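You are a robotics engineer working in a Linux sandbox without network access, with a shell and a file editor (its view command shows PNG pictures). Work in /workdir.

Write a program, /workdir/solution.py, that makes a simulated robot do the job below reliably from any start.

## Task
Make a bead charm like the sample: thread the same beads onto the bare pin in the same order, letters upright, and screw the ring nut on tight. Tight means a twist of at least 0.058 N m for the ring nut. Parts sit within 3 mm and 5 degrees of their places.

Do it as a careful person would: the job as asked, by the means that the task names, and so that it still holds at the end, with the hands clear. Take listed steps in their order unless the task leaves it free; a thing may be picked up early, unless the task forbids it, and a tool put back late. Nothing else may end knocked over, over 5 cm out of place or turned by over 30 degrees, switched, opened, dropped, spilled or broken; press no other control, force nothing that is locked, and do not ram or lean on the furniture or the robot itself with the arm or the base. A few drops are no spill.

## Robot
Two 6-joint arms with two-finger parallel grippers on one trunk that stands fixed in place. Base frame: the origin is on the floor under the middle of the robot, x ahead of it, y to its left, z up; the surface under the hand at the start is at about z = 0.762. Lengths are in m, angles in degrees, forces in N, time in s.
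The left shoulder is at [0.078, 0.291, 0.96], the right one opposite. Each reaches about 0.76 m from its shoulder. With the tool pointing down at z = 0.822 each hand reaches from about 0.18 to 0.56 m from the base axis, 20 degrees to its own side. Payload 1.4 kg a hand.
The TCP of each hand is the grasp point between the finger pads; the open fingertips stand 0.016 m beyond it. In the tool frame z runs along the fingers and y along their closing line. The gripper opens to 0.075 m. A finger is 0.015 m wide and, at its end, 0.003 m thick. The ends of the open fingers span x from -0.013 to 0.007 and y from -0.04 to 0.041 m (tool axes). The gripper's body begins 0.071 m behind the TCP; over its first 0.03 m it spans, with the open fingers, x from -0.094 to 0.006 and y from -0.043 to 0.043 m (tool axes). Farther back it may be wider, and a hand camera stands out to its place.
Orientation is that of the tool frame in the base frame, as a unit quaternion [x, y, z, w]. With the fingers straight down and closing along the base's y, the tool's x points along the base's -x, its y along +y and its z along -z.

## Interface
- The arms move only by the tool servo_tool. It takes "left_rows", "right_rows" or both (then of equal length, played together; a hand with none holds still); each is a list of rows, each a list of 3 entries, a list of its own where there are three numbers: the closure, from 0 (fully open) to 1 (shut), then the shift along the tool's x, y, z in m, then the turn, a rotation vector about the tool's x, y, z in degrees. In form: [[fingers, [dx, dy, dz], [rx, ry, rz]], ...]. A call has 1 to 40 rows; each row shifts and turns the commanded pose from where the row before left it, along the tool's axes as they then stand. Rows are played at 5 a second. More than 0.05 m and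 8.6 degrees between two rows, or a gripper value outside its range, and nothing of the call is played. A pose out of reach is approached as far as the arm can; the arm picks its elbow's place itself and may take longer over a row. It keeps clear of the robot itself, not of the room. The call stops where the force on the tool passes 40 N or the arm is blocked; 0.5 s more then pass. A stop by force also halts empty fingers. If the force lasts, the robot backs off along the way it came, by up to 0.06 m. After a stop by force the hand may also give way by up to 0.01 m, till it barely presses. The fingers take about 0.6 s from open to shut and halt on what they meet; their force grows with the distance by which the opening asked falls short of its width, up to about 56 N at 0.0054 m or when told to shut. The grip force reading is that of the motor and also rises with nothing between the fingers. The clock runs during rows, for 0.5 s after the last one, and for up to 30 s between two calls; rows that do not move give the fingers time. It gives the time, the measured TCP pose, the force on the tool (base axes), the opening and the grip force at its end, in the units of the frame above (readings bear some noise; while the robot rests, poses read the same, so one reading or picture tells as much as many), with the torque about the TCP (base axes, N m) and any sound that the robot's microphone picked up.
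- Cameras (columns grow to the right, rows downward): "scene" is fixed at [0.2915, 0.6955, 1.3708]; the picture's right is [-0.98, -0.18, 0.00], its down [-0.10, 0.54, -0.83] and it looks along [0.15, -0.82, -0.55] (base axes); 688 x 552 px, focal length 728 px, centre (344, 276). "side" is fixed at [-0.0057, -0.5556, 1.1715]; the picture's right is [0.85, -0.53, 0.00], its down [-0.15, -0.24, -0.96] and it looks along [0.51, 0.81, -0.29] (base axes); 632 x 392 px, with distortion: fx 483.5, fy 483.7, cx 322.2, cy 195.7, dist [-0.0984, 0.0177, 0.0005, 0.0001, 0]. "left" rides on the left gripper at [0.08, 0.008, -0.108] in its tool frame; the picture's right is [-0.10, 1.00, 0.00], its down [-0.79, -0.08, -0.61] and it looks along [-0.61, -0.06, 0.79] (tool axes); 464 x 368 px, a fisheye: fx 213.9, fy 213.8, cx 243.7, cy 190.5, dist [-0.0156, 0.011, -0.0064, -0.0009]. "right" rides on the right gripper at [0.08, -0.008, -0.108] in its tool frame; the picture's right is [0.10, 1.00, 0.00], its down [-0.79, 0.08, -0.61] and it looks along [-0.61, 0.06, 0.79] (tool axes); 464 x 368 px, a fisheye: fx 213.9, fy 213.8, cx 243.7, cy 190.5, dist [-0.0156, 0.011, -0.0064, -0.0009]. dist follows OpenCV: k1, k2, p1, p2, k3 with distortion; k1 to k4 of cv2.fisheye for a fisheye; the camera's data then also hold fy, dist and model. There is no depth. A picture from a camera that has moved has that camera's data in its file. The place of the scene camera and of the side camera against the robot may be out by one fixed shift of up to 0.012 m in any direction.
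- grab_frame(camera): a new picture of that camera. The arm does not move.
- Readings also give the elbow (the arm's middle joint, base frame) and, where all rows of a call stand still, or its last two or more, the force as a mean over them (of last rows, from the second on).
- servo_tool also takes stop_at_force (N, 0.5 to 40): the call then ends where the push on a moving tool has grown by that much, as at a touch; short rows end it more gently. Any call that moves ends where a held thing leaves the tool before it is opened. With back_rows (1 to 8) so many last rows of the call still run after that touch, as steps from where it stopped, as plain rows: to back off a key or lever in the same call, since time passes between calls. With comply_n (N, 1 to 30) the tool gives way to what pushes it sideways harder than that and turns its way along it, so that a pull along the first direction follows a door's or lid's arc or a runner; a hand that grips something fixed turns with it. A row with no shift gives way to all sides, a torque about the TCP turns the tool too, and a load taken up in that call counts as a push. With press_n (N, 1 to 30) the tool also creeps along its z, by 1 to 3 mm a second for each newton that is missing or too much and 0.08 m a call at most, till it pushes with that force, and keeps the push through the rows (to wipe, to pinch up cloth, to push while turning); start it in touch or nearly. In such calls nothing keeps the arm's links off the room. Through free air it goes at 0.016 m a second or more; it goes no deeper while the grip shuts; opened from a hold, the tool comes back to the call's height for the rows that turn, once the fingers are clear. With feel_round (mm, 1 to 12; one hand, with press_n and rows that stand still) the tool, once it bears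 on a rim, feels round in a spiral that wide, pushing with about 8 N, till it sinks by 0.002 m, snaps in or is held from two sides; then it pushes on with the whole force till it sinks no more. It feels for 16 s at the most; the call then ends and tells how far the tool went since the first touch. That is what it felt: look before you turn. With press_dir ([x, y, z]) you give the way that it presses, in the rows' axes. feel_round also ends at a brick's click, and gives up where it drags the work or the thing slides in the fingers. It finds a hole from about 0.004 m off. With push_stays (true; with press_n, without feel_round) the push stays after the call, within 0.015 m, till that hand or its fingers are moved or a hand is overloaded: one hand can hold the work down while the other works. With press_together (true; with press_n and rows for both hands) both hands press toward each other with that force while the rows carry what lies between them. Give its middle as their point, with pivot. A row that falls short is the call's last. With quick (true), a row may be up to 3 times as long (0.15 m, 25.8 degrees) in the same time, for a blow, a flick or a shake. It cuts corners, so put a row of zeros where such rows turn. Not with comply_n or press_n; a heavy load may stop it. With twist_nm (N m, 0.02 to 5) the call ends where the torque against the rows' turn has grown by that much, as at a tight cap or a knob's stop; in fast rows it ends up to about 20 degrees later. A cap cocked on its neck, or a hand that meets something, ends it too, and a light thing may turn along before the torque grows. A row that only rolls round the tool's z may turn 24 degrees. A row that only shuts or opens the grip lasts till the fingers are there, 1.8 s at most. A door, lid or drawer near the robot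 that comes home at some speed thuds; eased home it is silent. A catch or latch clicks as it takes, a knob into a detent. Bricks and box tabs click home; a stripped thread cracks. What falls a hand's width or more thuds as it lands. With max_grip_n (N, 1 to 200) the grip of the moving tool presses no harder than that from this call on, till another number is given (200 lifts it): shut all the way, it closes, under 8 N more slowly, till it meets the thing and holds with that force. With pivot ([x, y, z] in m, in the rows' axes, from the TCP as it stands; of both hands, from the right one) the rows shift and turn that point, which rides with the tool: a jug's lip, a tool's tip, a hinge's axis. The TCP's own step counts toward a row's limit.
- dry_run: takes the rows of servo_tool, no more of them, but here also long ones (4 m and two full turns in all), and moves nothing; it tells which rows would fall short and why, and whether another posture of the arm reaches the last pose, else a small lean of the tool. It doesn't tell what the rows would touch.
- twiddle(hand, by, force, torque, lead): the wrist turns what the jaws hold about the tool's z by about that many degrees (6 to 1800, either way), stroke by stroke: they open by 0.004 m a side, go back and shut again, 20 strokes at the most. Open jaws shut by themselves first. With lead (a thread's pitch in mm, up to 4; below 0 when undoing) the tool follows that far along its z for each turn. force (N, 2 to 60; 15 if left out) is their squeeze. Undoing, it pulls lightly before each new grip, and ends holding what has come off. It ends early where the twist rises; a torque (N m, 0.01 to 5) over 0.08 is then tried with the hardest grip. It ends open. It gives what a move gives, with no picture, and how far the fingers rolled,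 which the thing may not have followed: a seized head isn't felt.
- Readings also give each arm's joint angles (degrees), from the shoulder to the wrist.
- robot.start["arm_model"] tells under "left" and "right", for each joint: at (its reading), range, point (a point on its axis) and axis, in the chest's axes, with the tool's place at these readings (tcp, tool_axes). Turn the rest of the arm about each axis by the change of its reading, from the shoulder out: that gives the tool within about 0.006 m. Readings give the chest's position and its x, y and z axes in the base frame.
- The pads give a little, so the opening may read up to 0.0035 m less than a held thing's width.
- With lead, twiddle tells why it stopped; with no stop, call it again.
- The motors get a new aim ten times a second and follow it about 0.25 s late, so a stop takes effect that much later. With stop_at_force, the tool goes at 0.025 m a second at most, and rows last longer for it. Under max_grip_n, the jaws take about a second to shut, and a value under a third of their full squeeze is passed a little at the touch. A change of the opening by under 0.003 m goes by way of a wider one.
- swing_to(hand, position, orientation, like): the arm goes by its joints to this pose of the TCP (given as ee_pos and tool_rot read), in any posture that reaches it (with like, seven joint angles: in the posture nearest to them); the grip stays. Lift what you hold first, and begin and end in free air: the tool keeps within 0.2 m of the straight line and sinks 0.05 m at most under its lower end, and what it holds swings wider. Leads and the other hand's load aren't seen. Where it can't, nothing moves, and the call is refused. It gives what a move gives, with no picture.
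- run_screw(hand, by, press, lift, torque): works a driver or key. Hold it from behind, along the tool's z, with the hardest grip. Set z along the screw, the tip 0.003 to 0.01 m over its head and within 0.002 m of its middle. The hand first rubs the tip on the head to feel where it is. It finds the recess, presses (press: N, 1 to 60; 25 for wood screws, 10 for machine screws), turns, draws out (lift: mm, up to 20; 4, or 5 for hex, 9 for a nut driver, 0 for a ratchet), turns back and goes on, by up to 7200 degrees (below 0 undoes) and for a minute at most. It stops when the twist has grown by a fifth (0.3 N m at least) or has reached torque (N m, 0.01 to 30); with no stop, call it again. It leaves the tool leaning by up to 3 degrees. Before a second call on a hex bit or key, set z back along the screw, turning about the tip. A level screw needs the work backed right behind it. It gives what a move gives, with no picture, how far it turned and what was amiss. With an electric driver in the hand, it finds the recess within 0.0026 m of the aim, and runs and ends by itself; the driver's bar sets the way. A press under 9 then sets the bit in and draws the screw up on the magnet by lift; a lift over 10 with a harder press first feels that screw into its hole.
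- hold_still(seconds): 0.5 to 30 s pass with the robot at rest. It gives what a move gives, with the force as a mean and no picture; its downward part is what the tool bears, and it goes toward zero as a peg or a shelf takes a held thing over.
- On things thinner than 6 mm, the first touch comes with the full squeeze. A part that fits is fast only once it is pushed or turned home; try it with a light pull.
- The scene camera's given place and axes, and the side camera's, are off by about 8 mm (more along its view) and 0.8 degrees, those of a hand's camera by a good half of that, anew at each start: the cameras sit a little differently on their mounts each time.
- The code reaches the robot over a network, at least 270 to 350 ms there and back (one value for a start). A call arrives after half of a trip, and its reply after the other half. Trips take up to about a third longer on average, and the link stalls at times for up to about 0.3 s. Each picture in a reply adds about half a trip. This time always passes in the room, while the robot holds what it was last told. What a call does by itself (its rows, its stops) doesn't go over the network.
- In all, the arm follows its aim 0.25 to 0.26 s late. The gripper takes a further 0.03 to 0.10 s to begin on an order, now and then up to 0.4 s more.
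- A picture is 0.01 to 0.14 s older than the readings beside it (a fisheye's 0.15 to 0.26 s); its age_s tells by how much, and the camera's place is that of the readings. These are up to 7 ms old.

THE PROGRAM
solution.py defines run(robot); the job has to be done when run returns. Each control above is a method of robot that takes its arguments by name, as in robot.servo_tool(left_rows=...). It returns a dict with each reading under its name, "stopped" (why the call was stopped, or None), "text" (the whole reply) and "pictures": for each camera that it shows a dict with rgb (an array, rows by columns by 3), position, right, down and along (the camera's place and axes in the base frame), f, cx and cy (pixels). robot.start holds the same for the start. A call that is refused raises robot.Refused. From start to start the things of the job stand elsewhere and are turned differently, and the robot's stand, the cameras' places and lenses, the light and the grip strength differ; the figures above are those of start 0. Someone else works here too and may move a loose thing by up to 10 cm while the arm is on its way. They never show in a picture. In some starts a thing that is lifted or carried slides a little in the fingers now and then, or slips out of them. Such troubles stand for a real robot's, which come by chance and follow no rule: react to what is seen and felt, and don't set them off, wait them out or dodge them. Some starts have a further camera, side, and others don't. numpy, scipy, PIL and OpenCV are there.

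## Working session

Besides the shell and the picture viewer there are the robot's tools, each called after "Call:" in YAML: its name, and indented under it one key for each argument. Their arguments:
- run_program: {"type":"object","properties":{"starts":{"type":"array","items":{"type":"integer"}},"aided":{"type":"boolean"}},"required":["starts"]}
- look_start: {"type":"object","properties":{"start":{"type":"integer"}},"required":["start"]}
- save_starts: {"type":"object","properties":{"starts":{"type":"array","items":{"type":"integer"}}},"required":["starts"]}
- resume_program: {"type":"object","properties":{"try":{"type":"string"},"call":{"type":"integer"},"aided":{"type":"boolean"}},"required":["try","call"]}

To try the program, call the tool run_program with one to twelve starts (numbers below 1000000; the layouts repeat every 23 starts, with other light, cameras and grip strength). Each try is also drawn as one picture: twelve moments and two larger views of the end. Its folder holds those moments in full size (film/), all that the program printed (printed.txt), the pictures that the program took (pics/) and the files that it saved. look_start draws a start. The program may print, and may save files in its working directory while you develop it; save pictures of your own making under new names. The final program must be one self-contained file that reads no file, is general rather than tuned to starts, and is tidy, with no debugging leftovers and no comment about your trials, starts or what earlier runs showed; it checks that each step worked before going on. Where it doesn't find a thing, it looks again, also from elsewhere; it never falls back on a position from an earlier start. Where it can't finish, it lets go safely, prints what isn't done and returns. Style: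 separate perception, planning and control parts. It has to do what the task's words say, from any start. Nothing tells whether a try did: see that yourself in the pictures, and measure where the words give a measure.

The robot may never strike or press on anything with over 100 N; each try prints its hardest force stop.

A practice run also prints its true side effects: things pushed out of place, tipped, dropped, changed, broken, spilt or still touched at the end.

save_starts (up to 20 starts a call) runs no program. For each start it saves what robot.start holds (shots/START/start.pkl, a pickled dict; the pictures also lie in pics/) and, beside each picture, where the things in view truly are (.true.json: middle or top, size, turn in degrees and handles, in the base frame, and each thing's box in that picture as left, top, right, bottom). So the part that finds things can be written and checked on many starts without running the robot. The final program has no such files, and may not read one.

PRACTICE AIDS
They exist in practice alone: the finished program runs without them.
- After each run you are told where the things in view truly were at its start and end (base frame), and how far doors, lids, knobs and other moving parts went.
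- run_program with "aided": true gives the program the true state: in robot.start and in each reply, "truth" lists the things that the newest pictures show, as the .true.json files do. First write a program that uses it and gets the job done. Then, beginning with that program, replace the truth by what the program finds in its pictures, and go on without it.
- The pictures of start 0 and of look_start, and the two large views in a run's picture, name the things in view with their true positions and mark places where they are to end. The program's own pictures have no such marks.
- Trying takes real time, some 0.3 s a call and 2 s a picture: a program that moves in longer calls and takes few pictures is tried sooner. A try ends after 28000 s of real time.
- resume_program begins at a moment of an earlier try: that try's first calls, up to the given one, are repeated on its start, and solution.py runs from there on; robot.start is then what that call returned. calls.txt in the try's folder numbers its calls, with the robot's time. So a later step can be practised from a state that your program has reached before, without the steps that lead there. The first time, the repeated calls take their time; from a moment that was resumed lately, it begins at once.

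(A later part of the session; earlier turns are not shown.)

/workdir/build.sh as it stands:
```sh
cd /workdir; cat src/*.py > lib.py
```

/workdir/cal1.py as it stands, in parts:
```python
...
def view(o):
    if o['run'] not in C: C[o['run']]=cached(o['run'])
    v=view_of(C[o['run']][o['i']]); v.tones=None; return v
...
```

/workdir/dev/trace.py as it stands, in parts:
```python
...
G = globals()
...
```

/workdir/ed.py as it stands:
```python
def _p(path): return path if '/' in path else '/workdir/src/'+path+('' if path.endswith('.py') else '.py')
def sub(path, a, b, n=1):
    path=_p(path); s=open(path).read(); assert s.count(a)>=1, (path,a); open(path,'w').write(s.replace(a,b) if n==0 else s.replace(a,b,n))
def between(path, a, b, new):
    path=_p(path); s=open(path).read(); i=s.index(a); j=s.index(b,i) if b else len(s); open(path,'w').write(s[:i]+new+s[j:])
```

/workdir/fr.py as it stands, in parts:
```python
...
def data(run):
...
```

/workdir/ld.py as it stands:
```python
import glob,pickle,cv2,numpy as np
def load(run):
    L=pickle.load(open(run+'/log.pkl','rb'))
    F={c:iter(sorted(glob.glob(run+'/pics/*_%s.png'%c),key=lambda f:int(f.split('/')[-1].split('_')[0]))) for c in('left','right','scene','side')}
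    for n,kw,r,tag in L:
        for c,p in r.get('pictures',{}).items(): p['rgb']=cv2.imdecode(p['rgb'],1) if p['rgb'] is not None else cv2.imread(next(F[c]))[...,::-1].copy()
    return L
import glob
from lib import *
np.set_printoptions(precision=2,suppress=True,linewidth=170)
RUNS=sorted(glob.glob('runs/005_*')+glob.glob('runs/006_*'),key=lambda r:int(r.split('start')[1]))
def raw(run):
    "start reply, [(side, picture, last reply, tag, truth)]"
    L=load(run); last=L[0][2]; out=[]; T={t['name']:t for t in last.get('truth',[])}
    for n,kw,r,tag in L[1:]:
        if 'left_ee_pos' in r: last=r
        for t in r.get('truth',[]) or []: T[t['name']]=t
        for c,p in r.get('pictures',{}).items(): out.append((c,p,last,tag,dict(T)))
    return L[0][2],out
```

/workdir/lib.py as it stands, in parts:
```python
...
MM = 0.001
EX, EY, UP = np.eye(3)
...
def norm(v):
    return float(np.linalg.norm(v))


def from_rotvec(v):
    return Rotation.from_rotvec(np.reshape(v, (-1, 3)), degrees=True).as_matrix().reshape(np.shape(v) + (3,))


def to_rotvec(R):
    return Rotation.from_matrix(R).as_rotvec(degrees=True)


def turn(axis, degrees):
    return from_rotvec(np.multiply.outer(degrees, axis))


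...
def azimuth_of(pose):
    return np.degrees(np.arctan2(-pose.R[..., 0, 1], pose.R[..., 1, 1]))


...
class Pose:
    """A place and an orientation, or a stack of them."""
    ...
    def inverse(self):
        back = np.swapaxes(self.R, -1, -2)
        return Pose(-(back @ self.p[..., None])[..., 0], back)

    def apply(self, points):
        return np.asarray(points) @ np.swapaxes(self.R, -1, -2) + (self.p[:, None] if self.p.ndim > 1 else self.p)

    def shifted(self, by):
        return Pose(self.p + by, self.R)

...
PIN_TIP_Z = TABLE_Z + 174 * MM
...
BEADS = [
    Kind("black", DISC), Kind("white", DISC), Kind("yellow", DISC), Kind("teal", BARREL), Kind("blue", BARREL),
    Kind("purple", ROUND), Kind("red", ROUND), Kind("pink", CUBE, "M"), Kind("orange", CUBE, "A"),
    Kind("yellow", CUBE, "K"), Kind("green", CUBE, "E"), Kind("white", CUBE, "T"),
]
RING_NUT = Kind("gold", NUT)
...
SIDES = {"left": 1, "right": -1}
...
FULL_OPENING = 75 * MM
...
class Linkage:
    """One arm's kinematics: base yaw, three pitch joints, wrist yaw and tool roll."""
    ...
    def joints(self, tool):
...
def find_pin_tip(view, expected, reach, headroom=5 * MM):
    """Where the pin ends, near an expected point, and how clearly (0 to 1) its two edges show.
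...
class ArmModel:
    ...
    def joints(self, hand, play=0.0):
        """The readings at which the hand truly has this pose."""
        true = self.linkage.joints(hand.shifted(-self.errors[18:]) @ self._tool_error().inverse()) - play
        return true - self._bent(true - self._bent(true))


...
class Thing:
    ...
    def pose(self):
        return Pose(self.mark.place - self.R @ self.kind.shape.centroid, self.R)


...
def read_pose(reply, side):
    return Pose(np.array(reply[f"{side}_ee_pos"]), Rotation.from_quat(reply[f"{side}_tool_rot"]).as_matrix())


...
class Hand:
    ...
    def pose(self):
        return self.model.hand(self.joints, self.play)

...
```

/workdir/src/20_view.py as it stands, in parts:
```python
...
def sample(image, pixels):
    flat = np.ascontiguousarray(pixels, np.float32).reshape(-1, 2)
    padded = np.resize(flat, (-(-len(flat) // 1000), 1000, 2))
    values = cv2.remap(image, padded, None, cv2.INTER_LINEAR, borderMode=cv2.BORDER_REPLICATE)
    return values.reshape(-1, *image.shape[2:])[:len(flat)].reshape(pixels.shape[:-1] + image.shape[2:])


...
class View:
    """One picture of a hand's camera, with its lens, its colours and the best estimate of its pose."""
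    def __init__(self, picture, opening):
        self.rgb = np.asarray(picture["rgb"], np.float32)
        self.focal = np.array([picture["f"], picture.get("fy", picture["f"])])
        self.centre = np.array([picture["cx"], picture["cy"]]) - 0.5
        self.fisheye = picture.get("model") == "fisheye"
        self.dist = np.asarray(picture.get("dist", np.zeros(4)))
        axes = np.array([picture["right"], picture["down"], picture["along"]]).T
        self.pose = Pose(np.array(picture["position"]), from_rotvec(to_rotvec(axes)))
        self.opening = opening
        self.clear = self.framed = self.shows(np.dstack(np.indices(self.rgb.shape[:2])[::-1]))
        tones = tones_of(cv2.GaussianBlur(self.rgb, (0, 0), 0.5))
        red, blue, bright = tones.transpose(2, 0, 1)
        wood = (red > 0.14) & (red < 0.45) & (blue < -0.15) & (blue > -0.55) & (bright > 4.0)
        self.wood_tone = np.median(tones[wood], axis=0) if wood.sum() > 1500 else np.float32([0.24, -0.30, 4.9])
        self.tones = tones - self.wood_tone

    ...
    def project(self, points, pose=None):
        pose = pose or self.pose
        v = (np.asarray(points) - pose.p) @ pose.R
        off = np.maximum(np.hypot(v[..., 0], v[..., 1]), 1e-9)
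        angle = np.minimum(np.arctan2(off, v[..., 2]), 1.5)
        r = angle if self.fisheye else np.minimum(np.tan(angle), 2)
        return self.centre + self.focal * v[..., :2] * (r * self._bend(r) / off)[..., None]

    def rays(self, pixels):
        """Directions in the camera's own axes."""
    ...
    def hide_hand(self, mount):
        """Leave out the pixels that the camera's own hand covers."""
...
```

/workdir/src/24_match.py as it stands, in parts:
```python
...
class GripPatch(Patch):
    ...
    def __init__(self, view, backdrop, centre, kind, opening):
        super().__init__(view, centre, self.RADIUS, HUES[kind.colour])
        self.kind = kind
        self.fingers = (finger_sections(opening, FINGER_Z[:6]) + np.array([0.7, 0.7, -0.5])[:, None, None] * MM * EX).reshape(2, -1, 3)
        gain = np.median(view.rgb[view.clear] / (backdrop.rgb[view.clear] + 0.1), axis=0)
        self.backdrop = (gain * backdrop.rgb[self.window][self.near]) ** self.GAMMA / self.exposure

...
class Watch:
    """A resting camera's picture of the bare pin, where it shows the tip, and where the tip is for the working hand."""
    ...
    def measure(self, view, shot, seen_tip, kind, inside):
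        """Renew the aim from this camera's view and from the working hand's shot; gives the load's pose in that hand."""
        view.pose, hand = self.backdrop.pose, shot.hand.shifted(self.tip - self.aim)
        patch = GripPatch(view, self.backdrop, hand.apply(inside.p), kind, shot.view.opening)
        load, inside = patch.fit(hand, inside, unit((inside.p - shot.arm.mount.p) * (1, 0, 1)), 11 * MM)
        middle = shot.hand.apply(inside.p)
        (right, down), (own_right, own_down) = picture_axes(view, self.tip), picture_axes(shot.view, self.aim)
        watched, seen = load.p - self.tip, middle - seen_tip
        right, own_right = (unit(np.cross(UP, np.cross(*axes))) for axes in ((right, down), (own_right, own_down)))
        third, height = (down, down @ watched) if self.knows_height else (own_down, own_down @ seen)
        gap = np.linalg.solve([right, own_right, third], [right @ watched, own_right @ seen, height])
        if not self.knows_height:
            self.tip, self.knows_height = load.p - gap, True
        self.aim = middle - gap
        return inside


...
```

```bash
cd /workdir && cat > dr2.py <<'EOF'
import sys,pickle
from ld import *
L=pickle.load(open('runs/025_start0/log.pkl','rb'))
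g=[e for e in L if e[0]=='grab_frame'][20]
print({k:(v if k not in('pictures','truth') else '..') for k,v in g[2].items()}); print({k:v for k,v in list(g[2]['pictures'].values())[0].items()})
st=L[0][2]
link={s:Linkage(np.array(st["chest position"]) + (0.06, 0.3 * SIDES[s], 0)) for s in SIDES}
def campose(p): return Pose(np.array(p['position']),from_rotvec(to_rotvec(np.array([p['right'],p['down'],p['along']]).T)))
mount={s:read_pose(st,s).inverse()@campose(st['pictures'][s]) for s in SIDES}
for i in range(84,135):
    n,kw,r,tag=L[i]
    if n=='grab_frame':
        s=kw['camera']; j=link[s].joints(campose(r['pictures'][s])@mount[s].inverse()); print(i,'   grab',s,j)
    else: print(i,'t %.1f'%r['t'],[k for k in kw],link['left'].joints(read_pose(r,'left')),link['right'].joints(read_pose(r,'right')))
EOF
python3 dr2.py
```

```text
{'stopped': None, 'text': 'taken', 'taken': '', 'truth': '..', 'pictures': '..'}
{'position': array([0.26, 0.19, 1.  ]), 'right': array([0.54, 0.83, 0.09]), 'down': array([-0.06, -0.07,  1.  ]), 'along': array([ 0.84, -0.55,  0.01]), 'f': 213.9, 'cx': 243.7, 'cy': 190.5, 'fy': 213.8, 'dist': array([-0.02,  0.01, -0.01, -0.  ]), 'model': 'fisheye', 'age_s': 0.172, 'rgb': None}
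84 t 147.4 ['left_rows'] [-15.1   23.79 131.24  -7.53   1.45   2.81] [ -3.27 -14.32 105.36  72.59  -1.83  -2.2 ]
85 t 150.3 ['left_rows', 'max_grip_n'] [-15.05  23.82 131.31  -7.64   1.58   2.83] [ -3.27 -14.35 105.41  72.57  -1.83  -2.2 ]
86    grab left [-15.21  23.74 131.22  -7.44   1.34   2.76]
87 t 152.8 ['left_rows'] [-14.95  14.74 128.     4.6    1.77   3.  ] [ -3.26 -14.37 105.45  72.55  -1.84  -2.31]
88    grab left [-15.21  14.75 127.88   4.83   1.35   2.79]
89 t 156.8 ['left_rows'] [-31.42  21.85  78.88  46.51  -2.94  -2.2 ] [ -3.21 -14.4  105.49  72.54  -1.83  -2.26]
90    grab left [-31.66  22.04  78.49  46.92  -3.21  -2.35]
91 t 160.6 ['right_rows'] [-31.47  21.96  78.71  46.68  -2.93  -2.25] [ 47.16  -7.08 116.71  14.73   7.53   4.84]
92    grab right [ 47.21  -7.13 116.81  14.67   7.52   4.84]
93 t 162.7 ['left_rows'] [-31.39  22.44  84.6   40.41  -2.82  -2.46] [ 47.24  -7.06 116.71  14.76   7.68   4.84]
94    grab left [-31.56  22.53  84.31  40.66  -2.98  -2.51]
95    grab right [ 47.22  -7.12 116.84  14.66   7.52   4.84]
96 t 165.4 ['left_rows'] [-31.68  23.73  85.22  39.97  -2.8   -2.43] [ 47.25  -7.07 116.78  14.69   7.69   4.84]
97 t 166.5 ['left_rows'] [-31.33  23.57  85.4   39.72  -2.49  -2.73] [ 47.32  -7.05 116.78  14.67   7.75   4.88]
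98 t 167.5 ['left_rows'] [-31.44  23.61  85.26  39.72  -2.58  -2.81] [ 47.33  -7.06 116.82  14.65   7.76   4.89]
99 t 168.6 ['left_rows'] [-31.33  23.61  85.27  39.71  -2.52  -2.72] [ 47.33  -7.06 116.84  14.63   7.76   4.89]
100    grab left [-31.53  23.68  85.04  39.91  -2.79  -2.81]
101    grab right [ 47.2   -7.13 116.98  14.59   7.48   4.82]
102 t 171.1 ['left_rows'] [-31.54  23.09  85.64  39.62  -2.66  -2.74] [ 47.32  -6.98 116.72  14.82   7.72   4.95]
103 t 172.2 ['left_rows'] [-31.4   22.96  85.94  39.34  -2.65  -2.72] [ 47.33  -7.   116.75  14.8    7.73   4.96]
104    grab left [-31.57  23.08  85.57  39.78  -2.83  -2.8 ]
105    grab right [ 47.21  -7.11 117.01  14.59   7.48   4.82]
106 t 175.0 ['left_rows'] [-31.37  23.57  86.01  38.66  -2.63  -2.69] [ 47.32  -6.98 116.78  14.75   7.72   4.95]
107    grab left [-31.53  23.79  85.6   38.99  -2.79  -2.81]
108    grab right [ 47.23  -7.11 117.04  14.57   7.49   4.83]
109 t 177.9 ['left_rows'] [-31.29  23.55  85.86  38.9   -2.45  -2.67] [ 47.27  -7.02 116.94  14.55   7.52   4.84]
110 t 179.2 ['left_rows'] [-31.52  22.98  86.6   38.91  -2.62  -2.77] [ 47.29  -7.04 116.98  14.53   7.53   4.85]
111 t 180.3 ['left_rows'] [-31.24  22.79  86.76  38.89  -2.4   -2.66] [ 47.29  -7.04 116.98  14.53   7.53   4.85]
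112 t 181.4 ['left_rows'] [-31.27  22.36  86.44  38.99  -2.35  -2.64] [ 47.27  -7.05 117.01  14.51   7.52   4.84]
113 t 182.5 ['left_rows'] [-31.63  22.33  86.53  39.02  -2.72  -2.78] [ 47.29  -6.92 116.79  14.79   7.6    4.87]
114 t 183.5 ['left_rows'] [-31.57  22.74  86.42  39.31  -2.61  -2.67] [ 47.29  -6.92 116.81  14.76   7.6    4.87]
115 t 184.5 ['left_rows'] [-31.48  23.02  86.21  39.34  -2.43  -2.66] [ 47.29  -6.92 116.81  14.76   7.6    4.87]
116 t 185.6 ['left_rows'] [-31.3   22.9   86.31  39.23  -2.43  -2.71] [ 47.29  -6.91 116.84  14.74   7.6    4.87]
117    grab left [-31.51  23.06  86.02  39.5   -2.69  -2.89]
118    grab right [ 47.31  -7.09 117.15  14.54   7.55   4.86]
119 t 188.0 ['left_rows'] [-31.36  22.91  86.29  39.24  -2.46  -2.77] [ 47.32  -6.91 116.87  14.69   7.62   4.89]
120 t 189.1 ['left_rows'] [-31.24  22.92  86.15  39.31  -2.19  -2.72] [ 47.32  -6.91 116.87  14.69   7.62   4.89]
121 t 190.1 ['left_rows'] [-31.11  22.99  86.02  39.39  -2.29  -2.79] [ 47.33  -6.92 116.91  14.67   7.64   4.9 ]
122 t 191.2 ['left_rows'] [-31.17  22.87  85.99  39.33  -2.38  -2.82] [ 47.33  -6.92 116.91  14.67   7.64   4.9 ]
123 t 192.3 ['left_rows'] [-31.41  22.89  85.97  39.32  -2.44  -2.79] [ 47.33  -6.88 116.92  14.62   7.63   4.9 ]
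124 t 193.4 ['left_rows'] [-31.14  22.84  86.11  39.2   -2.36  -2.77] [ 47.33  -6.88 116.94  14.6    7.63   4.9 ]
125 t 194.6 ['left_rows'] [-31.25  22.8   86.49  39.22  -2.27  -2.72] [ 47.33  -6.88 116.94  14.6    7.63   4.9 ]
126    grab left [-31.37  22.91  86.2   39.53  -2.52  -2.89]
127    grab right [ 47.33  -7.06 117.21  14.52   7.55   4.86]
128 t 197.1 ['left_rows'] [-31.43  22.86  86.42  39.18  -2.5   -2.83] [ 47.4   -6.86 116.94  14.63   7.79   4.89]
129 t 198.2 ['left_rows'] [-31.45  22.99  86.28  39.28  -2.48  -2.86] [ 47.4   -6.86 116.94  14.63   7.79   4.89]
130 t 199.2 ['left_rows'] [-31.46  23.03  86.23  39.31  -2.45  -2.75] [ 47.4   -6.86 116.96  14.6    7.79   4.89]
131    grab left [-31.59  23.14  85.98  39.53  -2.62  -2.88]
132    grab right [ 47.39  -7.   117.13  14.58   7.6    4.88]
133 t 201.6 ['left_rows'] [-31.5   23.27  85.82  39.44  -2.37  -2.82] [ 47.42  -6.87 117.    14.58   7.8    4.9 ]
134 t 202.7 ['left_rows'] [-31.56  23.18  85.61  39.5   -2.46  -2.81] [ 47.4   -6.85 116.98  14.58   7.79   4.89]
```

```bash
cd /workdir && cat > dr3.py <<'EOF'
import sys,pickle
from ld import *
def campose(p): return Pose(np.array(p['position']),from_rotvec(to_rotvec(np.array([p['right'],p['down'],p['along']]).T)))
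for run in ('025_start0','025_start9','025_start5'):
  L=pickle.load(open('runs/%s/log.pkl'%run,'rb'))
  st=L[0][2]
  print(repr(st['left_tool_rot']), [float(x) for x in st['pictures']['left']['along']], [float(x) for x in st['pictures']['left']['position']])
  for s in SIDES:
    m0=read_pose(st,s).inverse()@campose(st['pictures'][s]); last=st; idle=[]; act=[]; lk={}
    for n,kw,r,tag in L[1:]:
        if n!='grab_frame': last=r; lk=kw; continue
        if kw['camera']!=s: continue
        tool=campose(r['pictures'][s])@m0.inverse(); d=read_pose(last,s).inverse()@tool
        (act if s+'_rows' in lk else idle).append(np.r_[d.p*1e3,to_rotvec(d.R)])
    for nm,a in(('idle',idle),('act',act)):
        if a: print(run,s,nm,len(a),np.mean(a,0),np.std(a,0))
EOF
python3 dr3.py
```

```text
[0.003, 1.0, 0.004, 0.005] [0.6178, -0.0571, -0.7843] [0.2161, 0.163, 1.1296]
025_start0 left idle 32 [-0.49 -0.78 -0.56 -0.14  0.08  0.09] [0.2  0.13 0.09 0.04 0.04 0.02]
025_start0 left act 174 [-0.3  -0.66 -0.29 -0.14  0.09  0.06] [0.41 0.36 0.42 0.05 0.08 0.05]
025_start0 right idle 123 [ 0.46  0.1  -0.36 -0.11 -0.02 -0.02] [0.14 0.17 0.21 0.06 0.05 0.04]
025_start0 right act 81 [ 0.38  0.03 -0.07 -0.08 -0.02 -0.04] [0.32 0.26 0.29 0.06 0.04 0.05]
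[0.0, 1.0, -0.005, 0.002] [0.6125, -0.0673, -0.7876] [0.1973, 0.2897, 1.1293]
025_start9 left act 176 [ 0.43  0.83  0.88 -0.07 -0.01  0.06] [0.34 0.46 0.3  0.05 0.05 0.05]
025_start9 right idle 150 [ 0.69  0.01  0.18  0.03 -0.06 -0.06] [0.18 0.17 0.12 0.05 0.05 0.03]
025_start9 right act 9 [ 0.57  0.12  0.16  0.01 -0.07 -0.07] [0.22 0.27 0.17 0.05 0.05 0.04]
[-0.002, 1.0, 0.007, -0.003] [0.6054, -0.0471, -0.7945] [0.1897, 0.458, 1.128]
025_start5 left idle 21 [-0.5  -0.38 -0.61  0.02  0.06 -0.09] [0.1  0.16 0.07 0.07 0.02 0.03]
025_start5 left act 168 [-0.57 -0.67 -0.37 -0.03  0.05 -0.09] [0.35 0.59 0.29 0.06 0.06 0.06]
025_start5 right idle 89 [ 0.52  0.25 -0.07 -0.08 -0.01 -0.08] [0.1  0.14 0.1  0.05 0.05 0.04]
025_start5 right act 61 [ 0.29  0.18  0.11 -0.06 -0.02 -0.09] [0.25 0.25 0.21 0.06 0.05 0.04]
```

```bash
cd /workdir && cat > dr4.py <<'EOF'
import sys,pickle
from ld import *
np.set_printoptions(precision=3)
def campose(p): return Pose(np.array(p['position']),from_rotvec(to_rotvec(np.array([p['right'],p['down'],p['along']]).T)))
for run in ('025_start0','025_start9','025_start5','025_start1','025_start2','025_start7'):
  L=pickle.load(open('runs/%s/log.pkl'%run,'rb'))
  st=L[0][2]
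  for s in SIDES:
    m0=read_pose(st,s).inverse()@campose(st['pictures'][s]); last=st; idle=[]; lk={}
    for n,kw,r,tag in L[1:]:
        if n!='grab_frame': last=r; lk=kw; continue
        if kw['camera']!=s or s+'_rows' in lk: continue
        m=read_pose(last,s).inverse()@campose(r['pictures'][s]); idle.append(np.r_[m.p*1e3,to_rotvec(m.R)])
    if idle: print(run,s,len(idle),np.mean(idle,0),'start',np.r_[m0.p*1e3,to_rotvec(m0.R)])
print([ (n,list(r.get('pictures',{}))) for n,kw,r,t in L[:6]])
EOF
python3 dr4.py
```

```text
025_start0 left 32 [  80.506    7.041 -108.65   -28.477  -31.305   91.764] start [  81.171    7.971 -107.955  -28.457  -31.452   91.616]
025_start0 right 123 [  80.507   -7.876 -107.696  -30.637  -27.671   81.093] start [  80.007   -7.751 -107.381  -30.53   -27.731   81.085]
025_start9 right 150 [  80.19    -7.894 -106.914  -30.601  -27.712   81.071] start [  79.392   -7.882 -107.179  -30.571  -27.659   81.148]
025_start5 left 21 [  80.617    7.972 -108.704  -28.403  -31.393   91.692] start [  81.22     8.44  -108.009  -28.452  -31.455   91.776]
025_start5 right 89 [  80.505   -7.828 -107.541  -30.562  -27.649   81.064] start [  79.979   -7.81  -107.496  -30.476  -27.726   81.119]
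025_start1 left 109 [  80.627    7.622 -108.835  -28.575  -31.476   91.761] start [  81.171    8.359 -108.079  -28.538  -31.501   91.747]
025_start1 right 14 [  80.699   -7.774 -107.644  -30.546  -27.827   80.975] start [  79.95    -7.747 -107.4    -30.638  -27.948   81.046]
025_start2 left 127 [  79.392    8.611 -107.19   -28.54   -31.404   91.814] start [  78.774    7.938 -107.775  -28.546  -31.465   91.797]
025_start7 left 117 [  79.126    8.143 -106.762  -28.433  -31.39    91.806] start [  78.685    7.601 -107.894  -28.539  -31.361   91.785]
025_start7 right 12 [  80.185   -7.809 -107.221  -30.593  -27.732   81.111] start [  79.655   -7.566 -106.879  -30.642  -27.732   81.148]
[('start', ['scene', 'right', 'left', 'side']), ('servo_tool', []), ('servo_tool', []), ('grab_frame', ['left']), ('servo_tool', []), ('grab_frame', ['left'])]
```

```bash
cd /workdir && cat > dr5.py <<'EOF'
import sys,pickle
from ld import *
np.set_printoptions(precision=2)
def campose(p): return Pose(np.array(p['position']),from_rotvec(to_rotvec(np.array([p['right'],p['down'],p['along']]).T)))
NOM={'left':Pose(np.array([.08,.008,-.108]),from_rotvec([-28.48,-31.39,91.79])),'right':Pose(np.array([.08,-.008,-.108]),from_rotvec([-30.59,-27.72,81.07]))}
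for run in ('025_start0','025_start9','025_start5','025_start1','025_start2','025_start7'):
  L=pickle.load(open('runs/%s/log.pkl'%run,'rb'))
  st=L[0][2]
  for s in SIDES:
    last=st; G={}; lk={}
    def dif(r,p): 
        t=campose(p)@NOM[s].inverse(); e=read_pose(r,s); return np.r_[(t.p-e.p)*1e3,to_rotvec(t.R@e.R.T)]
    for n,kw,r,tag in L[1:]:
        if n!='grab_frame': last=r; lk=kw; continue
        if kw['camera']!=s: continue
        G.setdefault('idle' if s+'_rows' not in lk else 'line' if 'line_up' in tag else 'big',[]).append(dif(last,r['pictures'][s]))
    print(run,s,'start',dif(st,st['pictures'][s]))
    for k,a in G.items(): print('    ',k,len(a),np.mean(a,0),np.std(a,0))
EOF
python3 dr5.py
```

```text
025_start0 left start [-1.09 -0.03  0.   -0.11 -0.03  0.14]
     big 91 [-1.11 -0.24 -0.17  0.01  0.06  0.09] [0.29 0.26 0.61 0.07 0.09 0.05]
     idle 32 [-1.12 -0.33 -0.02  0.01  0.05  0.06] [0.16 0.06 0.16 0.05 0.03 0.03]
     line 83 [-1.12 -0.2  -0.13  0.03  0.05  0.09] [0.18 0.31 0.18 0.04 0.05 0.05]
025_start0 right start [-0.06  0.15 -0.67 -0.04  0.03 -0.02]
     big 70 [-0.14  0.1  -0.8   0.01  0.03  0.05] [0.23 0.22 0.25 0.04 0.05 0.06]
     line 11 [-0.12 -0.03 -0.84  0.02  0.02  0.  ] [0.21 0.28 0.16 0.03 0.05 0.06]
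     idle 123 [-0.21  0.11 -0.61  0.02  0.04  0.05] [0.18 0.16 0.18 0.05 0.04 0.06]
025_start9 left start [ 1.78 -0.94 -0.13 -0.05  0.03  0.1 ]
     big 82 [ 1.43 -0.98 -0.07  0.01  0.02  0.04] [0.2  0.3  0.31 0.05 0.05 0.06]
     line 94 [ 1.48 -1.02 -0.01 -0.    0.02  0.05] [0.2  0.28 0.2  0.05 0.05 0.05]
025_start9 right start [ 0.49  0.13 -0.9   0.04  0.06 -0.05]
     big 9 [ 0.43  0.4  -0.96  0.02 -0.01  0.03] [0.16 0.1  0.2  0.05 0.03 0.05]
     idle 150 [ 0.43  0.51 -0.88  0.    0.    0.01] [0.19 0.12 0.14 0.05 0.04 0.04]
025_start5 left start [-1.18  0.31  0.06 -0.06 -0.02 -0.01]
     big 121 [-0.98  0.32 -0.04 -0.05  0.06  0.06] [0.23 0.26 0.22 0.05 0.05 0.07]
     idle 21 [-0.87  0.37 -0.05 -0.08  0.09 -0.  ] [0.08 0.15 0.09 0.03 0.02 0.07]
     line 47 [-0.97  0.21  0.01 -0.05  0.07  0.03] [0.27 0.32 0.19 0.05 0.05 0.06]
025_start5 right start [-0.11 -0.01 -0.61 -0.07  0.07 -0.06]
     big 50 [-0.1   0.13 -0.83 -0.05  0.04  0.03] [0.23 0.27 0.21 0.05 0.05 0.05]
     line 11 [-0.1   0.18 -0.83 -0.06  0.02  0.03] [0.2  0.26 0.16 0.06 0.04 0.04]
     idle 89 [-0.17  0.25 -0.81 -0.05  0.04  0.03] [0.1  0.13 0.11 0.04 0.05 0.04]
025_start1 left start [-0.97  0.3   0.23 -0.04 -0.11  0.01]
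     big 51 [-1.09  0.15  0.1  -0.04 -0.09  0.01] [0.26 0.22 0.44 0.06 0.08 0.06]
     line 6 [-1.21  0.08  0.32 -0.02 -0.12  0.03] [0.2  0.26 0.19 0.04 0.05 0.05]
     idle 109 [-1.11  0.27  0.28 -0.07 -0.1  -0.  ] [0.12 0.2  0.16 0.04 0.04 0.05]
025_start1 right start [ 0.4   0.02 -0.36 -0.1  -0.18 -0.05]
     big 98 [ 0.    0.09 -0.67 -0.05 -0.13 -0.02] [0.27 0.26 0.22 0.05 0.05 0.06]
     idle 14 [-0.11 -0.01 -0.67 -0.04 -0.11 -0.07] [0.13 0.17 0.13 0.04 0.05 0.06]
     line 65 [-0.06  0.06 -0.8  -0.06 -0.09 -0.02] [0.31 0.28 0.36 0.06 0.05 0.06]
025_start2 left start [ 1.39 -0.11 -0.09 -0.   -0.09 -0.02]
     big 45 [ 1.24 -0.19  0.03 -0.02 -0.03  0.02] [0.19 0.18 0.23 0.06 0.05 0.06]
     idle 127 [ 1.24 -0.3   0.1  -0.01 -0.07  0.02] [0.19 0.13 0.14 0.04 0.05 0.05]
025_start2 right start [ 0.37  0.33 -0.72 -0.05 -0.03 -0.07]
     big 127 [ 0.28  0.38 -0.61 -0.02 -0.05 -0.02] [0.23 0.25 0.44 0.05 0.07 0.06]
     line 80 [ 0.13  0.39 -0.93 -0.03  0.   -0.01] [1.26 0.64 2.82 0.26 0.5  0.05]
025_start7 left start [ 1.36 -0.28 -0.05  0.05 -0.02  0.02]
     big 39 [ 1.56 -0.4  -0.03  0.01  0.02 -0.  ] [0.25 0.23 0.36 0.05 0.07 0.06]
     idle 117 [ 1.52 -0.48  0.09  0.02  0.02 -0.03] [0.19 0.13 0.18 0.04 0.05 0.06]
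     line 4 [ 1.47 -0.58 -0.04  0.08  0.04  0.01] [0.22 0.22 0.09 0.05 0.06 0.04]
025_start7 right start [ 0.42  0.44 -1.06  0.05 -0.03 -0.07]
     big 81 [ 0.39  0.39 -0.85  0.02 -0.   -0.05] [0.25 0.26 0.36 0.05 0.06 0.06]
     line 78 [ 0.28  0.42 -0.76  0.04  0.   -0.05] [0.29 0.25 0.34 0.05 0.05 0.06]
     idle 12 [ 0.25  0.46 -0.62  0.03  0.02 -0.02] [0.15 0.07 0.15 0.07 0.03 0.04]
```

```bash
cd /workdir && python3 - <<'EOF'
from ed import *
sub('20_view.py','''        self.pose = Pose(np.array(picture["position"]), from_rotvec(to_rotvec(axes)))''','''        self.pose = self.as_read = Pose(np.array(picture["position"]), from_rotvec(to_rotvec(axes)))''')
sub('24_match.py','''        self.backdrop = (gain * backdrop.rgb[self.window][self.near]) ** self.GAMMA / self.exposure''','''        points = view.pose.apply(view.rays(self.pixels) * norm(centre - view.pose.p))
        self.backdrop = (gain * sample(backdrop.rgb, backdrop.project(points))) ** self.GAMMA / self.exposure''')
sub('24_match.py','''        view.pose, hand = self.backdrop.pose, shot.hand.shifted(self.tip - self.aim)
''','''        view.pose = self.backdrop.pose @ self.backdrop.as_read.inverse() @ view.as_read
        hand = shot.hand.shifted(self.tip - self.aim)
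''')
EOF
sh build.sh; sed -n 85,135p src/24_match.py | head -5; cat > we.py <<'EOF'
import sys,pickle,glob,os
os.environ['OMP_NUM_THREADS']='1'; os.environ['OPENBLAS_NUM_THREADS']='1'
from ld import *
from types import SimpleNamespace as NS
KINDS=BEADS+[RING_NUT]
def recs(run):
    start,P=raw('runs/'+run); D=pickle.load(open('runs/'+run+'/data.pkl','rb')); backs={}
    for d in D:
        if d['back'] not in backs:
            b=View(P[d['back']][1],FULL_OPENING); b.pose=Pose(*d['wcam']); b.hide_hand(Pose(*d['wmount'])); backs[d['back']]=b
        v=View(P[d['pic']][1],FULL_OPENING); v.hide_hand(Pose(*d['wmount']))
        h=View(P[d['pic']-1][1],d['opening']); h.pose=Pose(*d['hcam']); h.hide_hand(Pose(*d['mount']))
        d['tag']=P[d['pic']][3].split('/')[-1]
        yield d,backs[d['back']],v,NS(view=h,hand=Pose(*d['hand']),arm=NS(mount=Pose(*d['mount'])))
def ev(run):
    out=[]; lastb=None; tip=None
    for i,(d,b,v,shot) in enumerate(recs(run)):
        k=KINDS[d['kind']]
        w=Watch(b,d['tip'] if d['back']!=lastb else tip,d['knows'],d['aim']); lastb=d['back']
        ins=w.measure(v,shot,d['seen'],k,Pose(*d['inside'])); tip=w.tip
        if not d['truth']: continue
        e=(shot.hand.apply(ins.p)-w.aim)-(np.array(d['truth']['centre'])-np.r_[d['pin']['centre'][:2],PIN_TIP_Z])
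        Z=turn(UP,-azimuth_of(shot.hand))
        out.append((run,i,d['kind'],d['back'],d['tag'],d['pin']['tilt'],d['lost'],Z@e*1e3,Z@(shot.hand.apply(ins.p+ins.R@k.shape.foot)-w.aim)*1e3,(v.as_read.p-b.as_read.p)*1e3))
    return out
if __name__=='__main__':
    from multiprocessing import Pool
    runs=sys.argv[1:]
    with Pool(min(len(runs),os.cpu_count())) as p: R=sum(p.map(ev,runs),[])
    pickle.dump(R,open('we.pkl','wb'))
    import itertools
    for key,g in itertools.groupby(R,key=lambda r:(r[0],r[3])):
        g=list(g); a=np.array([r[7] for r in g if r[4]!='thread' and r[5]<1])
        if len(a): print(key[0][4:],str(KINDS[g[0][2]])[:12],len(g),'first',a[0].round(1),'mean',a.mean(0).round(1),'sd',a.std(0).round(1),'drift',g[-1][9].round(1))
EOF
nproc; time python3 we.py 025_start0 025_start9 025_start5 025_start1
```

```text
        filled = cv2.GaussianBlur(self.light[tuple(nearest)], (0, 0), 0.8)
        self.ground = np.where(hidden[..., None], filled, self.light)[matched]
        self.pixels, self.colours = self.grid[matched], self.light[matched]
        self.weights = (cv2.GaussianBlur(self.light, (0, 0), 1)[matched].mean(1, keepdims=True) + 0.05) ** -0.5 / self.GAMMA
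        u, v = self.offsets[matched].T
2
start0 black disc b 6 first [-0.4 -0.4  0.7] mean [-0.9  0.   0.5] sd [0.3 0.4 0.2] drift [-1.  -0.2 -0.6]
start0 teal barrel  48 first [0.1 0.2 0.9] mean [1.6 0.6 0.1] sd [0.9 0.3 0.4] drift [-1.1  0.5 -4.2]
start0 teal barrel  6 first [ 0.1 -0.4 -0.5] mean [ 0.3 -0.2 -0.8] sd [0.1 0.1 0.4] drift [-0.5  0.4 -1.1]
start0 green letter 6 first [0.1 0.3 0.7] mean [-0.3  0.1  0.5] sd [0.3 0.3 0.5] drift [ 0.1 -0.8  0.8]
start0 yellow lette 6 first [ 0.3 -0.7  0.4] mean [ 0.1 -0.3 -0.1] sd [0.3 0.3 0.5] drift [ 0.4 -0.9  1. ]
start0 orange lette 6 first [0.4 0.4 0.1] mean [ 0.2  0.5 -0.1] sd [0.2 0.3 0.2] drift [-0.2  0.3 -0.5]
start0 pink letter  52 first [ 0.3  0.1 -0.1] mean [ 1.2  0.2 -0.8] sd [0.5 0.4 0.4] drift [-0.7  1.1 -4.3]
start0 pink letter  5 first [-0.1  0.2  0.5] mean [-0.6  0.7  1.3] sd [0.4 0.4 0.7] drift [-0.1  0.  -0.4]
start0 white disc b 8 first [0.5 0.5 0.4] mean [0.2 0.5 0. ] sd [0.3 0.2 0.3] drift [0.6 1.1 0.9]
start9 black disc b 50 first [ 0.1 -0.1  0.5] mean [ 1.2 -0.   0.6] sd [0.6 0.3 0.3] drift [ 2.7  3.3 -0.6]
start9 black disc b 60 first [-0.7 -0.4  0.8] mean [0.5 0.1 1. ] sd [0.5 0.4 0.3] drift [ 1.6  5.  -0.2]
start9 black disc b 40 first [-0.   0.4  0.6] mean [1.1 0.2 0.6] sd [0.6 0.3 0.3] drift [ 2.9  3.9 -0.9]
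start5 black disc b 13 first [ 0.3 -0.4  0.5] mean [ 0.2 -0.3  0.2] sd [0.4 0.5 0.2] drift [ 0.4 -1.5  1.4]
start5 teal barrel  4 first [ 0.6  0.4 -0.5] mean [ 0.2 -0.2 -0.1] sd [0.4 0.5 0.4] drift [ 0.6 -1.  -1. ]
start5 green letter 6 first [-0.2  1.  -0.1] mean [0.  0.4 0.3] sd [0.2 0.4 0.3] drift [-0.6 -0.1 -1. ]
start5 yellow lette 4 first [-0.4  0.1  0.3] mean [0.  0.3 0.1] sd [0.4 0.2 0.2] drift [-0.1  0.2 -0.5]
start5 orange lette 4 first [ 0.3  0.9 -0.8] mean [ 0.6  0.9 -0.8] sd [0.3 0.  0.1] drift [-0.3  0.1 -0.6]
start5 pink letter  46 first [ 0.5  0.9 -0.5] mean [ 1.2  0.1 -0.4] sd [0.6 0.6 0.3] drift [ 0.6  1.2 -3.2]
start5 pink letter  7 first [ 0.6  1.7 -0.9] mean [ 0.5  0.4 -0.8] sd [0.2 0.7 0.1] drift [ 0.3  1.4 -0.1]
start5 white disc b 6 first [ 1.2 -0.1  0.5] mean [ 0.2 -0.1 -0. ] sd [0.6 0.2 0.3] drift [ 0.2  1.  -1.9]
start5 purple round 7 first [0.6 0.7 0.9] mean [ 0.7 -0.   0.9] sd [0.3 0.6 0.3] drift [-0.5  0.6 -2. ]
start1 black disc b 5 first [-0.5  0.5 -0.7] mean [ 0.1  0.5 -1. ] sd [0.6 0.3 0.2] drift [-0.5 -0.1 -1.1]
start1 teal barrel  7 first [0.6 0.5 0.2] mean [ 0.3  0.4 -0.2] sd [0.2 0.2 0.4] drift [-0.8 -0.2 -2. ]
start1 green letter 6 first [ 0.7 -0.4 -0.2] mean [ 0.6 -0.3 -0.5] sd [0.2 0.3 0.5] drift [-0.8  0.1 -1. ]
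start1 yellow lette 7 first [ 0.4 -0.1  0.1] mean [ 0.2 -0.1 -0.4] sd [0.3 0.3 0.5] drift [-0.9 -0.1 -2. ]
start1 orange lette 54 first [ 1.2  0.7 -0.8] mean [ 1.6  0.1 -1.1] sd [0.5 0.5 0.2] drift [-0.4 -0.5 -3.1]
start1 orange lette 20 first [ 1.4  0.2 -0.8] mean [ 0.4  0.1 -0.9] sd [0.5 0.4 0.4] drift [ 0.4  0.5 -2.4]
start1 pink letter  8 first [ 0.4 -0.1 -0.5] mean [ 0.5 -0.1 -0.5] sd [0.3 0.4 0.3] drift [-0.7  0.  -1.9]
real	1m47.429s
user	3m8.391s
sys	0m4.753s
```

```bash
cd /workdir && cat > we2.py <<'EOF'
from we import *
R=pickle.load(open('we.pkl','rb')); E={(r[0],r[1]):r for r in R}
run=sys.argv[1]; lo,hi,st=map(int,sys.argv[2:5])
for i,(d,b,v,shot) in enumerate(recs(run)):
    if not(lo<=i<hi) or (i-lo)%st: continue
    v.pose=b.pose@b.as_read.inverse()@v.as_read
    p,c=find_pin_tip(v,d['tip'],4*MM); r=E[run,i]
    Z=turn(UP,-azimuth_of(shot.hand))
    print(i,r[4][:4],'gap',r[8].round(1),'err',r[7].round(1),'tip now',(Z@(p-d['tip'])*1e3).round(1),'%.2f'%c,'pin',np.array(d['pin']['centre'])*1e3,d['pin']['tilt'],'drift',r[9].round(1))
EOF
python3 we2.py 025_start0 6 54 2;  python3 we2.py 025_start9 0 50 4
```

```text
6 hove gap [ 1.   0.8 15.9] err [0.1 0.2 0.9] tip now [-0.4  0.2 -0.3] 1.00 pin [460.  55. 855.] 0 drift [-0.1  0.  -0.2]
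8 line gap [-0.2  0.3  4.5] err [0.8 0.8 0.5] tip now [-0.2  0.1 -1.6] 0.85 pin [460.  55. 855.] 0 drift [-0.3 -0.3 -1. ]
10 line gap [-1.8 -0.2  1.5] err [ 0.2  0.8 -0.5] tip now [-0.2  0.1 -1.1] 0.95 pin [460.  55. 855.] 0 drift [-0.9 -0.2 -1.8]
12 line gap [-1.5  0.7  1.6] err [ 0.9  0.9 -0.4] tip now [-0.7  0.3 -0.8] 0.93 pin [460.  55. 855.] 0 drift [-1.1  0.1 -2.1]
14 thre gap [ 2.6 -1.  -0.5] err [ 3.2  0.4 -0.5] tip now [ 2.9 -1.4 -1.1] 0.98 pin [462.  54. 855.] 1 drift [-1.2  0.2 -2.3]
16 line gap [-1.6 -0.3  1.5] err [0.4 0.7 0.5] tip now [-0.   0.  -2.1] 0.80 pin [460.  55. 855.] 0 drift [-1.3 -0.1 -3. ]
18 line gap [-1.8  0.1 -0.2] err [ 0.7  0.2 -0.2] tip now [-0.7  0.3 -2.8] 0.94 pin [460.  55. 855.] 0 drift [-1.3 -0.1 -3.2]
20 line gap [-1.8  0.2 -0.4] err [ 0.6  0.4 -0.4] tip now [-0.   0.   2.2] 1.10 pin [460.  55. 855.] 0 drift [-1.4  0.  -3.4]
22 line gap [-1.   0.3  0.3] err [1.3 0.5 0.3] tip now [-0.4  0.2 -2.8] 0.97 pin [460.  55. 855.] 0 drift [-1.3  0.1 -3.4]
24 line gap [-1.   0.   0.3] err [1.3 0.2 0.3] tip now [-0.2  0.1 -2.6] 0.85 pin [460.  55. 855.] 0 drift [-1.3  0.2 -3.4]
26 thre gap [ 3.6 -0.2  0.3] err [ 3.5 -0.1  0.3] tip now [ 2.9 -1.4 -2.8] 0.87 pin [462.  54. 855.] 2 drift [-1.3  0.2 -3.5]
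28 line gap [-0.1 -0.  -0.5] err [ 2.1  0.1 -0.5] tip now [ 0.2 -0.1 -2.6] 0.89 pin [460.  55. 855.] 0 drift [-1.3  0.2 -3.5]
30 line gap [-0.4 -0.1 -0.3] err [ 1.8  0.1 -0.3] tip now [-0.   0.  -2.8] 0.85 pin [460.  55. 855.] 0 drift [-1.3  0.2 -3.6]
32 line gap [ 5.  -0.3  0.1] err [3.3 0.1 0.1] tip now [ 3.6 -1.8 -0.6] 0.53 pin [462.  54. 855.] 2 drift [-1.3  0.3 -3.6]
34 line gap [ 4.7 -0.3  0.4] err [3.1 0.1 0.4] tip now [ 3.6 -1.8 -0.6] 0.59 pin [462.  54. 855.] 2 drift [-1.3  0.3 -3.7]
36 thre gap [10.7 -0.4 -0.4] err [11.7 -0.6 27.6] tip now [ 3.1 -1.5  1.2] 0.31 pin [458.  56. 855.] 1 drift [-1.3  0.3 -3.7]
38 line gap [-1.3  0.3 -0. ] err [ 2.1  1.  -0. ] tip now [ 1.3 -0.7  1.4] 1.00 pin [460.  55. 855.] 0 drift [-1.2  0.4 -3.9]
40 thre gap [ 4.   0.  -0.8] err [ 5.1  0.6 -0.8] tip now [ 3.6 -1.8 -0.6] 0.73 pin [462.  53. 855.] 2 drift [-1.2  0.3 -4. ]
42 thre gap [ 0.4 -0.5 -0.7] err [ 2.7 -0.3  0.3] tip now [ 2.9 -1.4  0.7] 0.97 pin [460.  54. 855.] 1 drift [-1.2  0.4 -4. ]
44 line gap [-1.5 -0.4 -0.7] err [2.6 0.8 0.3] tip now [ 1.3 -0.7  0.7] 1.04 pin [460.  55. 855.] 0 drift [-1.2  0.4 -4.1]
46 line gap [-1.5 -0.4 -0.7] err [2.6 0.8 0.3] tip now [ 1.1 -0.5  0.7] 1.02 pin [460.  55. 855.] 0 drift [-1.2  0.4 -4.1]
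48 line gap [-0.8 -0.4 -0.9] err [3.1 0.8 0.1] tip now [ 1.8 -0.9  0.4] 0.93 pin [460.  55. 855.] 0 drift [-1.2  0.5 -4.1]
50 line gap [-0.8 -0.4 -0.9] err [3.1 0.8 0.1] tip now [ 1.8 -0.9  0.4] 0.90 pin [460.  55. 855.] 0 drift [-1.1  0.5 -4.1]
52 thre gap [-12.4  -3.5 -33.4] err [-6.3 -2.8  1.5] tip now [ 1.8 -0.9  1.9] 0.30 pin [454.  58. 855.] 5 drift [-1.1  0.5 -4.2]
0 hove gap [ 2.8  1.4 18.5] err [ 0.1 -0.1  0.5] tip now [ 0.2 -0.  -0.1] 0.87 pin [510.  55. 855.] 0 drift [0.  0.2 0.1]
4 thre gap [-0.8  0.9  0.3] err [0.7 0.5 0.3] tip now [ 0.7 -0.1 -0.9] 0.89 pin [510.  55. 855.] 0 drift [0.4 1.3 0.3]
8 line gap [-2.6  0.6  5.9] err [ 0.2 -0.1  0.9] tip now [ 0.5 -0.1  2.1] 0.95 pin [510.  55. 855.] 0 drift [1.  2.1 0.5]
12 thre gap [-1.5 -1.1  0.3] err [ 0.4 -0.1  0.3] tip now [ 0.2 -0.  -2.4] 0.89 pin [510.  55. 855.] 0 drift [1.2 2.3 0.5]
16 thre gap [-3.1  0.6  0.6] err [ 1.1 -0.4  0.6] tip now [ 0.5 -0.1 -0.9] 0.99 pin [510.  55. 855.] 0 drift [1.5 2.6 0.4]
20 line gap [-3.6 -1.8  7.1] err [ 1.3 -0.1  0.1] tip now [ 0.5 -0.1 -0.6] 0.95 pin [510.  55. 855.] 0 drift [1.7 3.  0.2]
24 line gap [-4.   0.1  7.3] err [ 1.  -0.4  0.3] tip now [ 0.   0.  -0.4] 0.87 pin [510.  55. 855.] 0 drift [1.9 3.1 0.1]
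28 hove gap [-2.1 -3.8 19. ] err [ 1.6 -0.4  1. ] tip now [ 0.7 -0.1  0.9] 0.91 pin [510.  55. 855.] 0 drift [2.  3.2 0. ]
32 line gap [-0.4  1.2  6.6] err [1.7 0.1 0.6] tip now [ 1.5 -0.2  1.4] 0.83 pin [510.  55. 855.] 0 drift [ 2.3  3.1 -0.2]
36 line gap [-3.7  2.5  7.2] err [ 1.6 -0.2  1.2] tip now [ 0.7 -0.1  1.1] 0.86 pin [510.  55. 855.] 0 drift [ 2.4  3.2 -0.4]
40 line gap [-5.1 -0.9  6.6] err [ 1.8 -0.2  0.6] tip now [ 1.  -0.1 -0.6] 0.84 pin [510.  55. 855.] 0 drift [ 2.5  3.2 -0.4]
44 line gap [-2.1  2.6  8.8] err [1.8 0.3 0.8] tip now [ 1.5 -0.2  2.1] 0.91 pin [510.  55. 855.] 0 drift [ 2.6  3.3 -0.5]
48 line gap [-1.3 -0.2  7.4] err [2.  0.6 0.4] tip now [ 1.7 -0.2  1.4] 0.91 pin [510.  55. 855.] 0 drift [ 2.6  3.3 -0.6]
```

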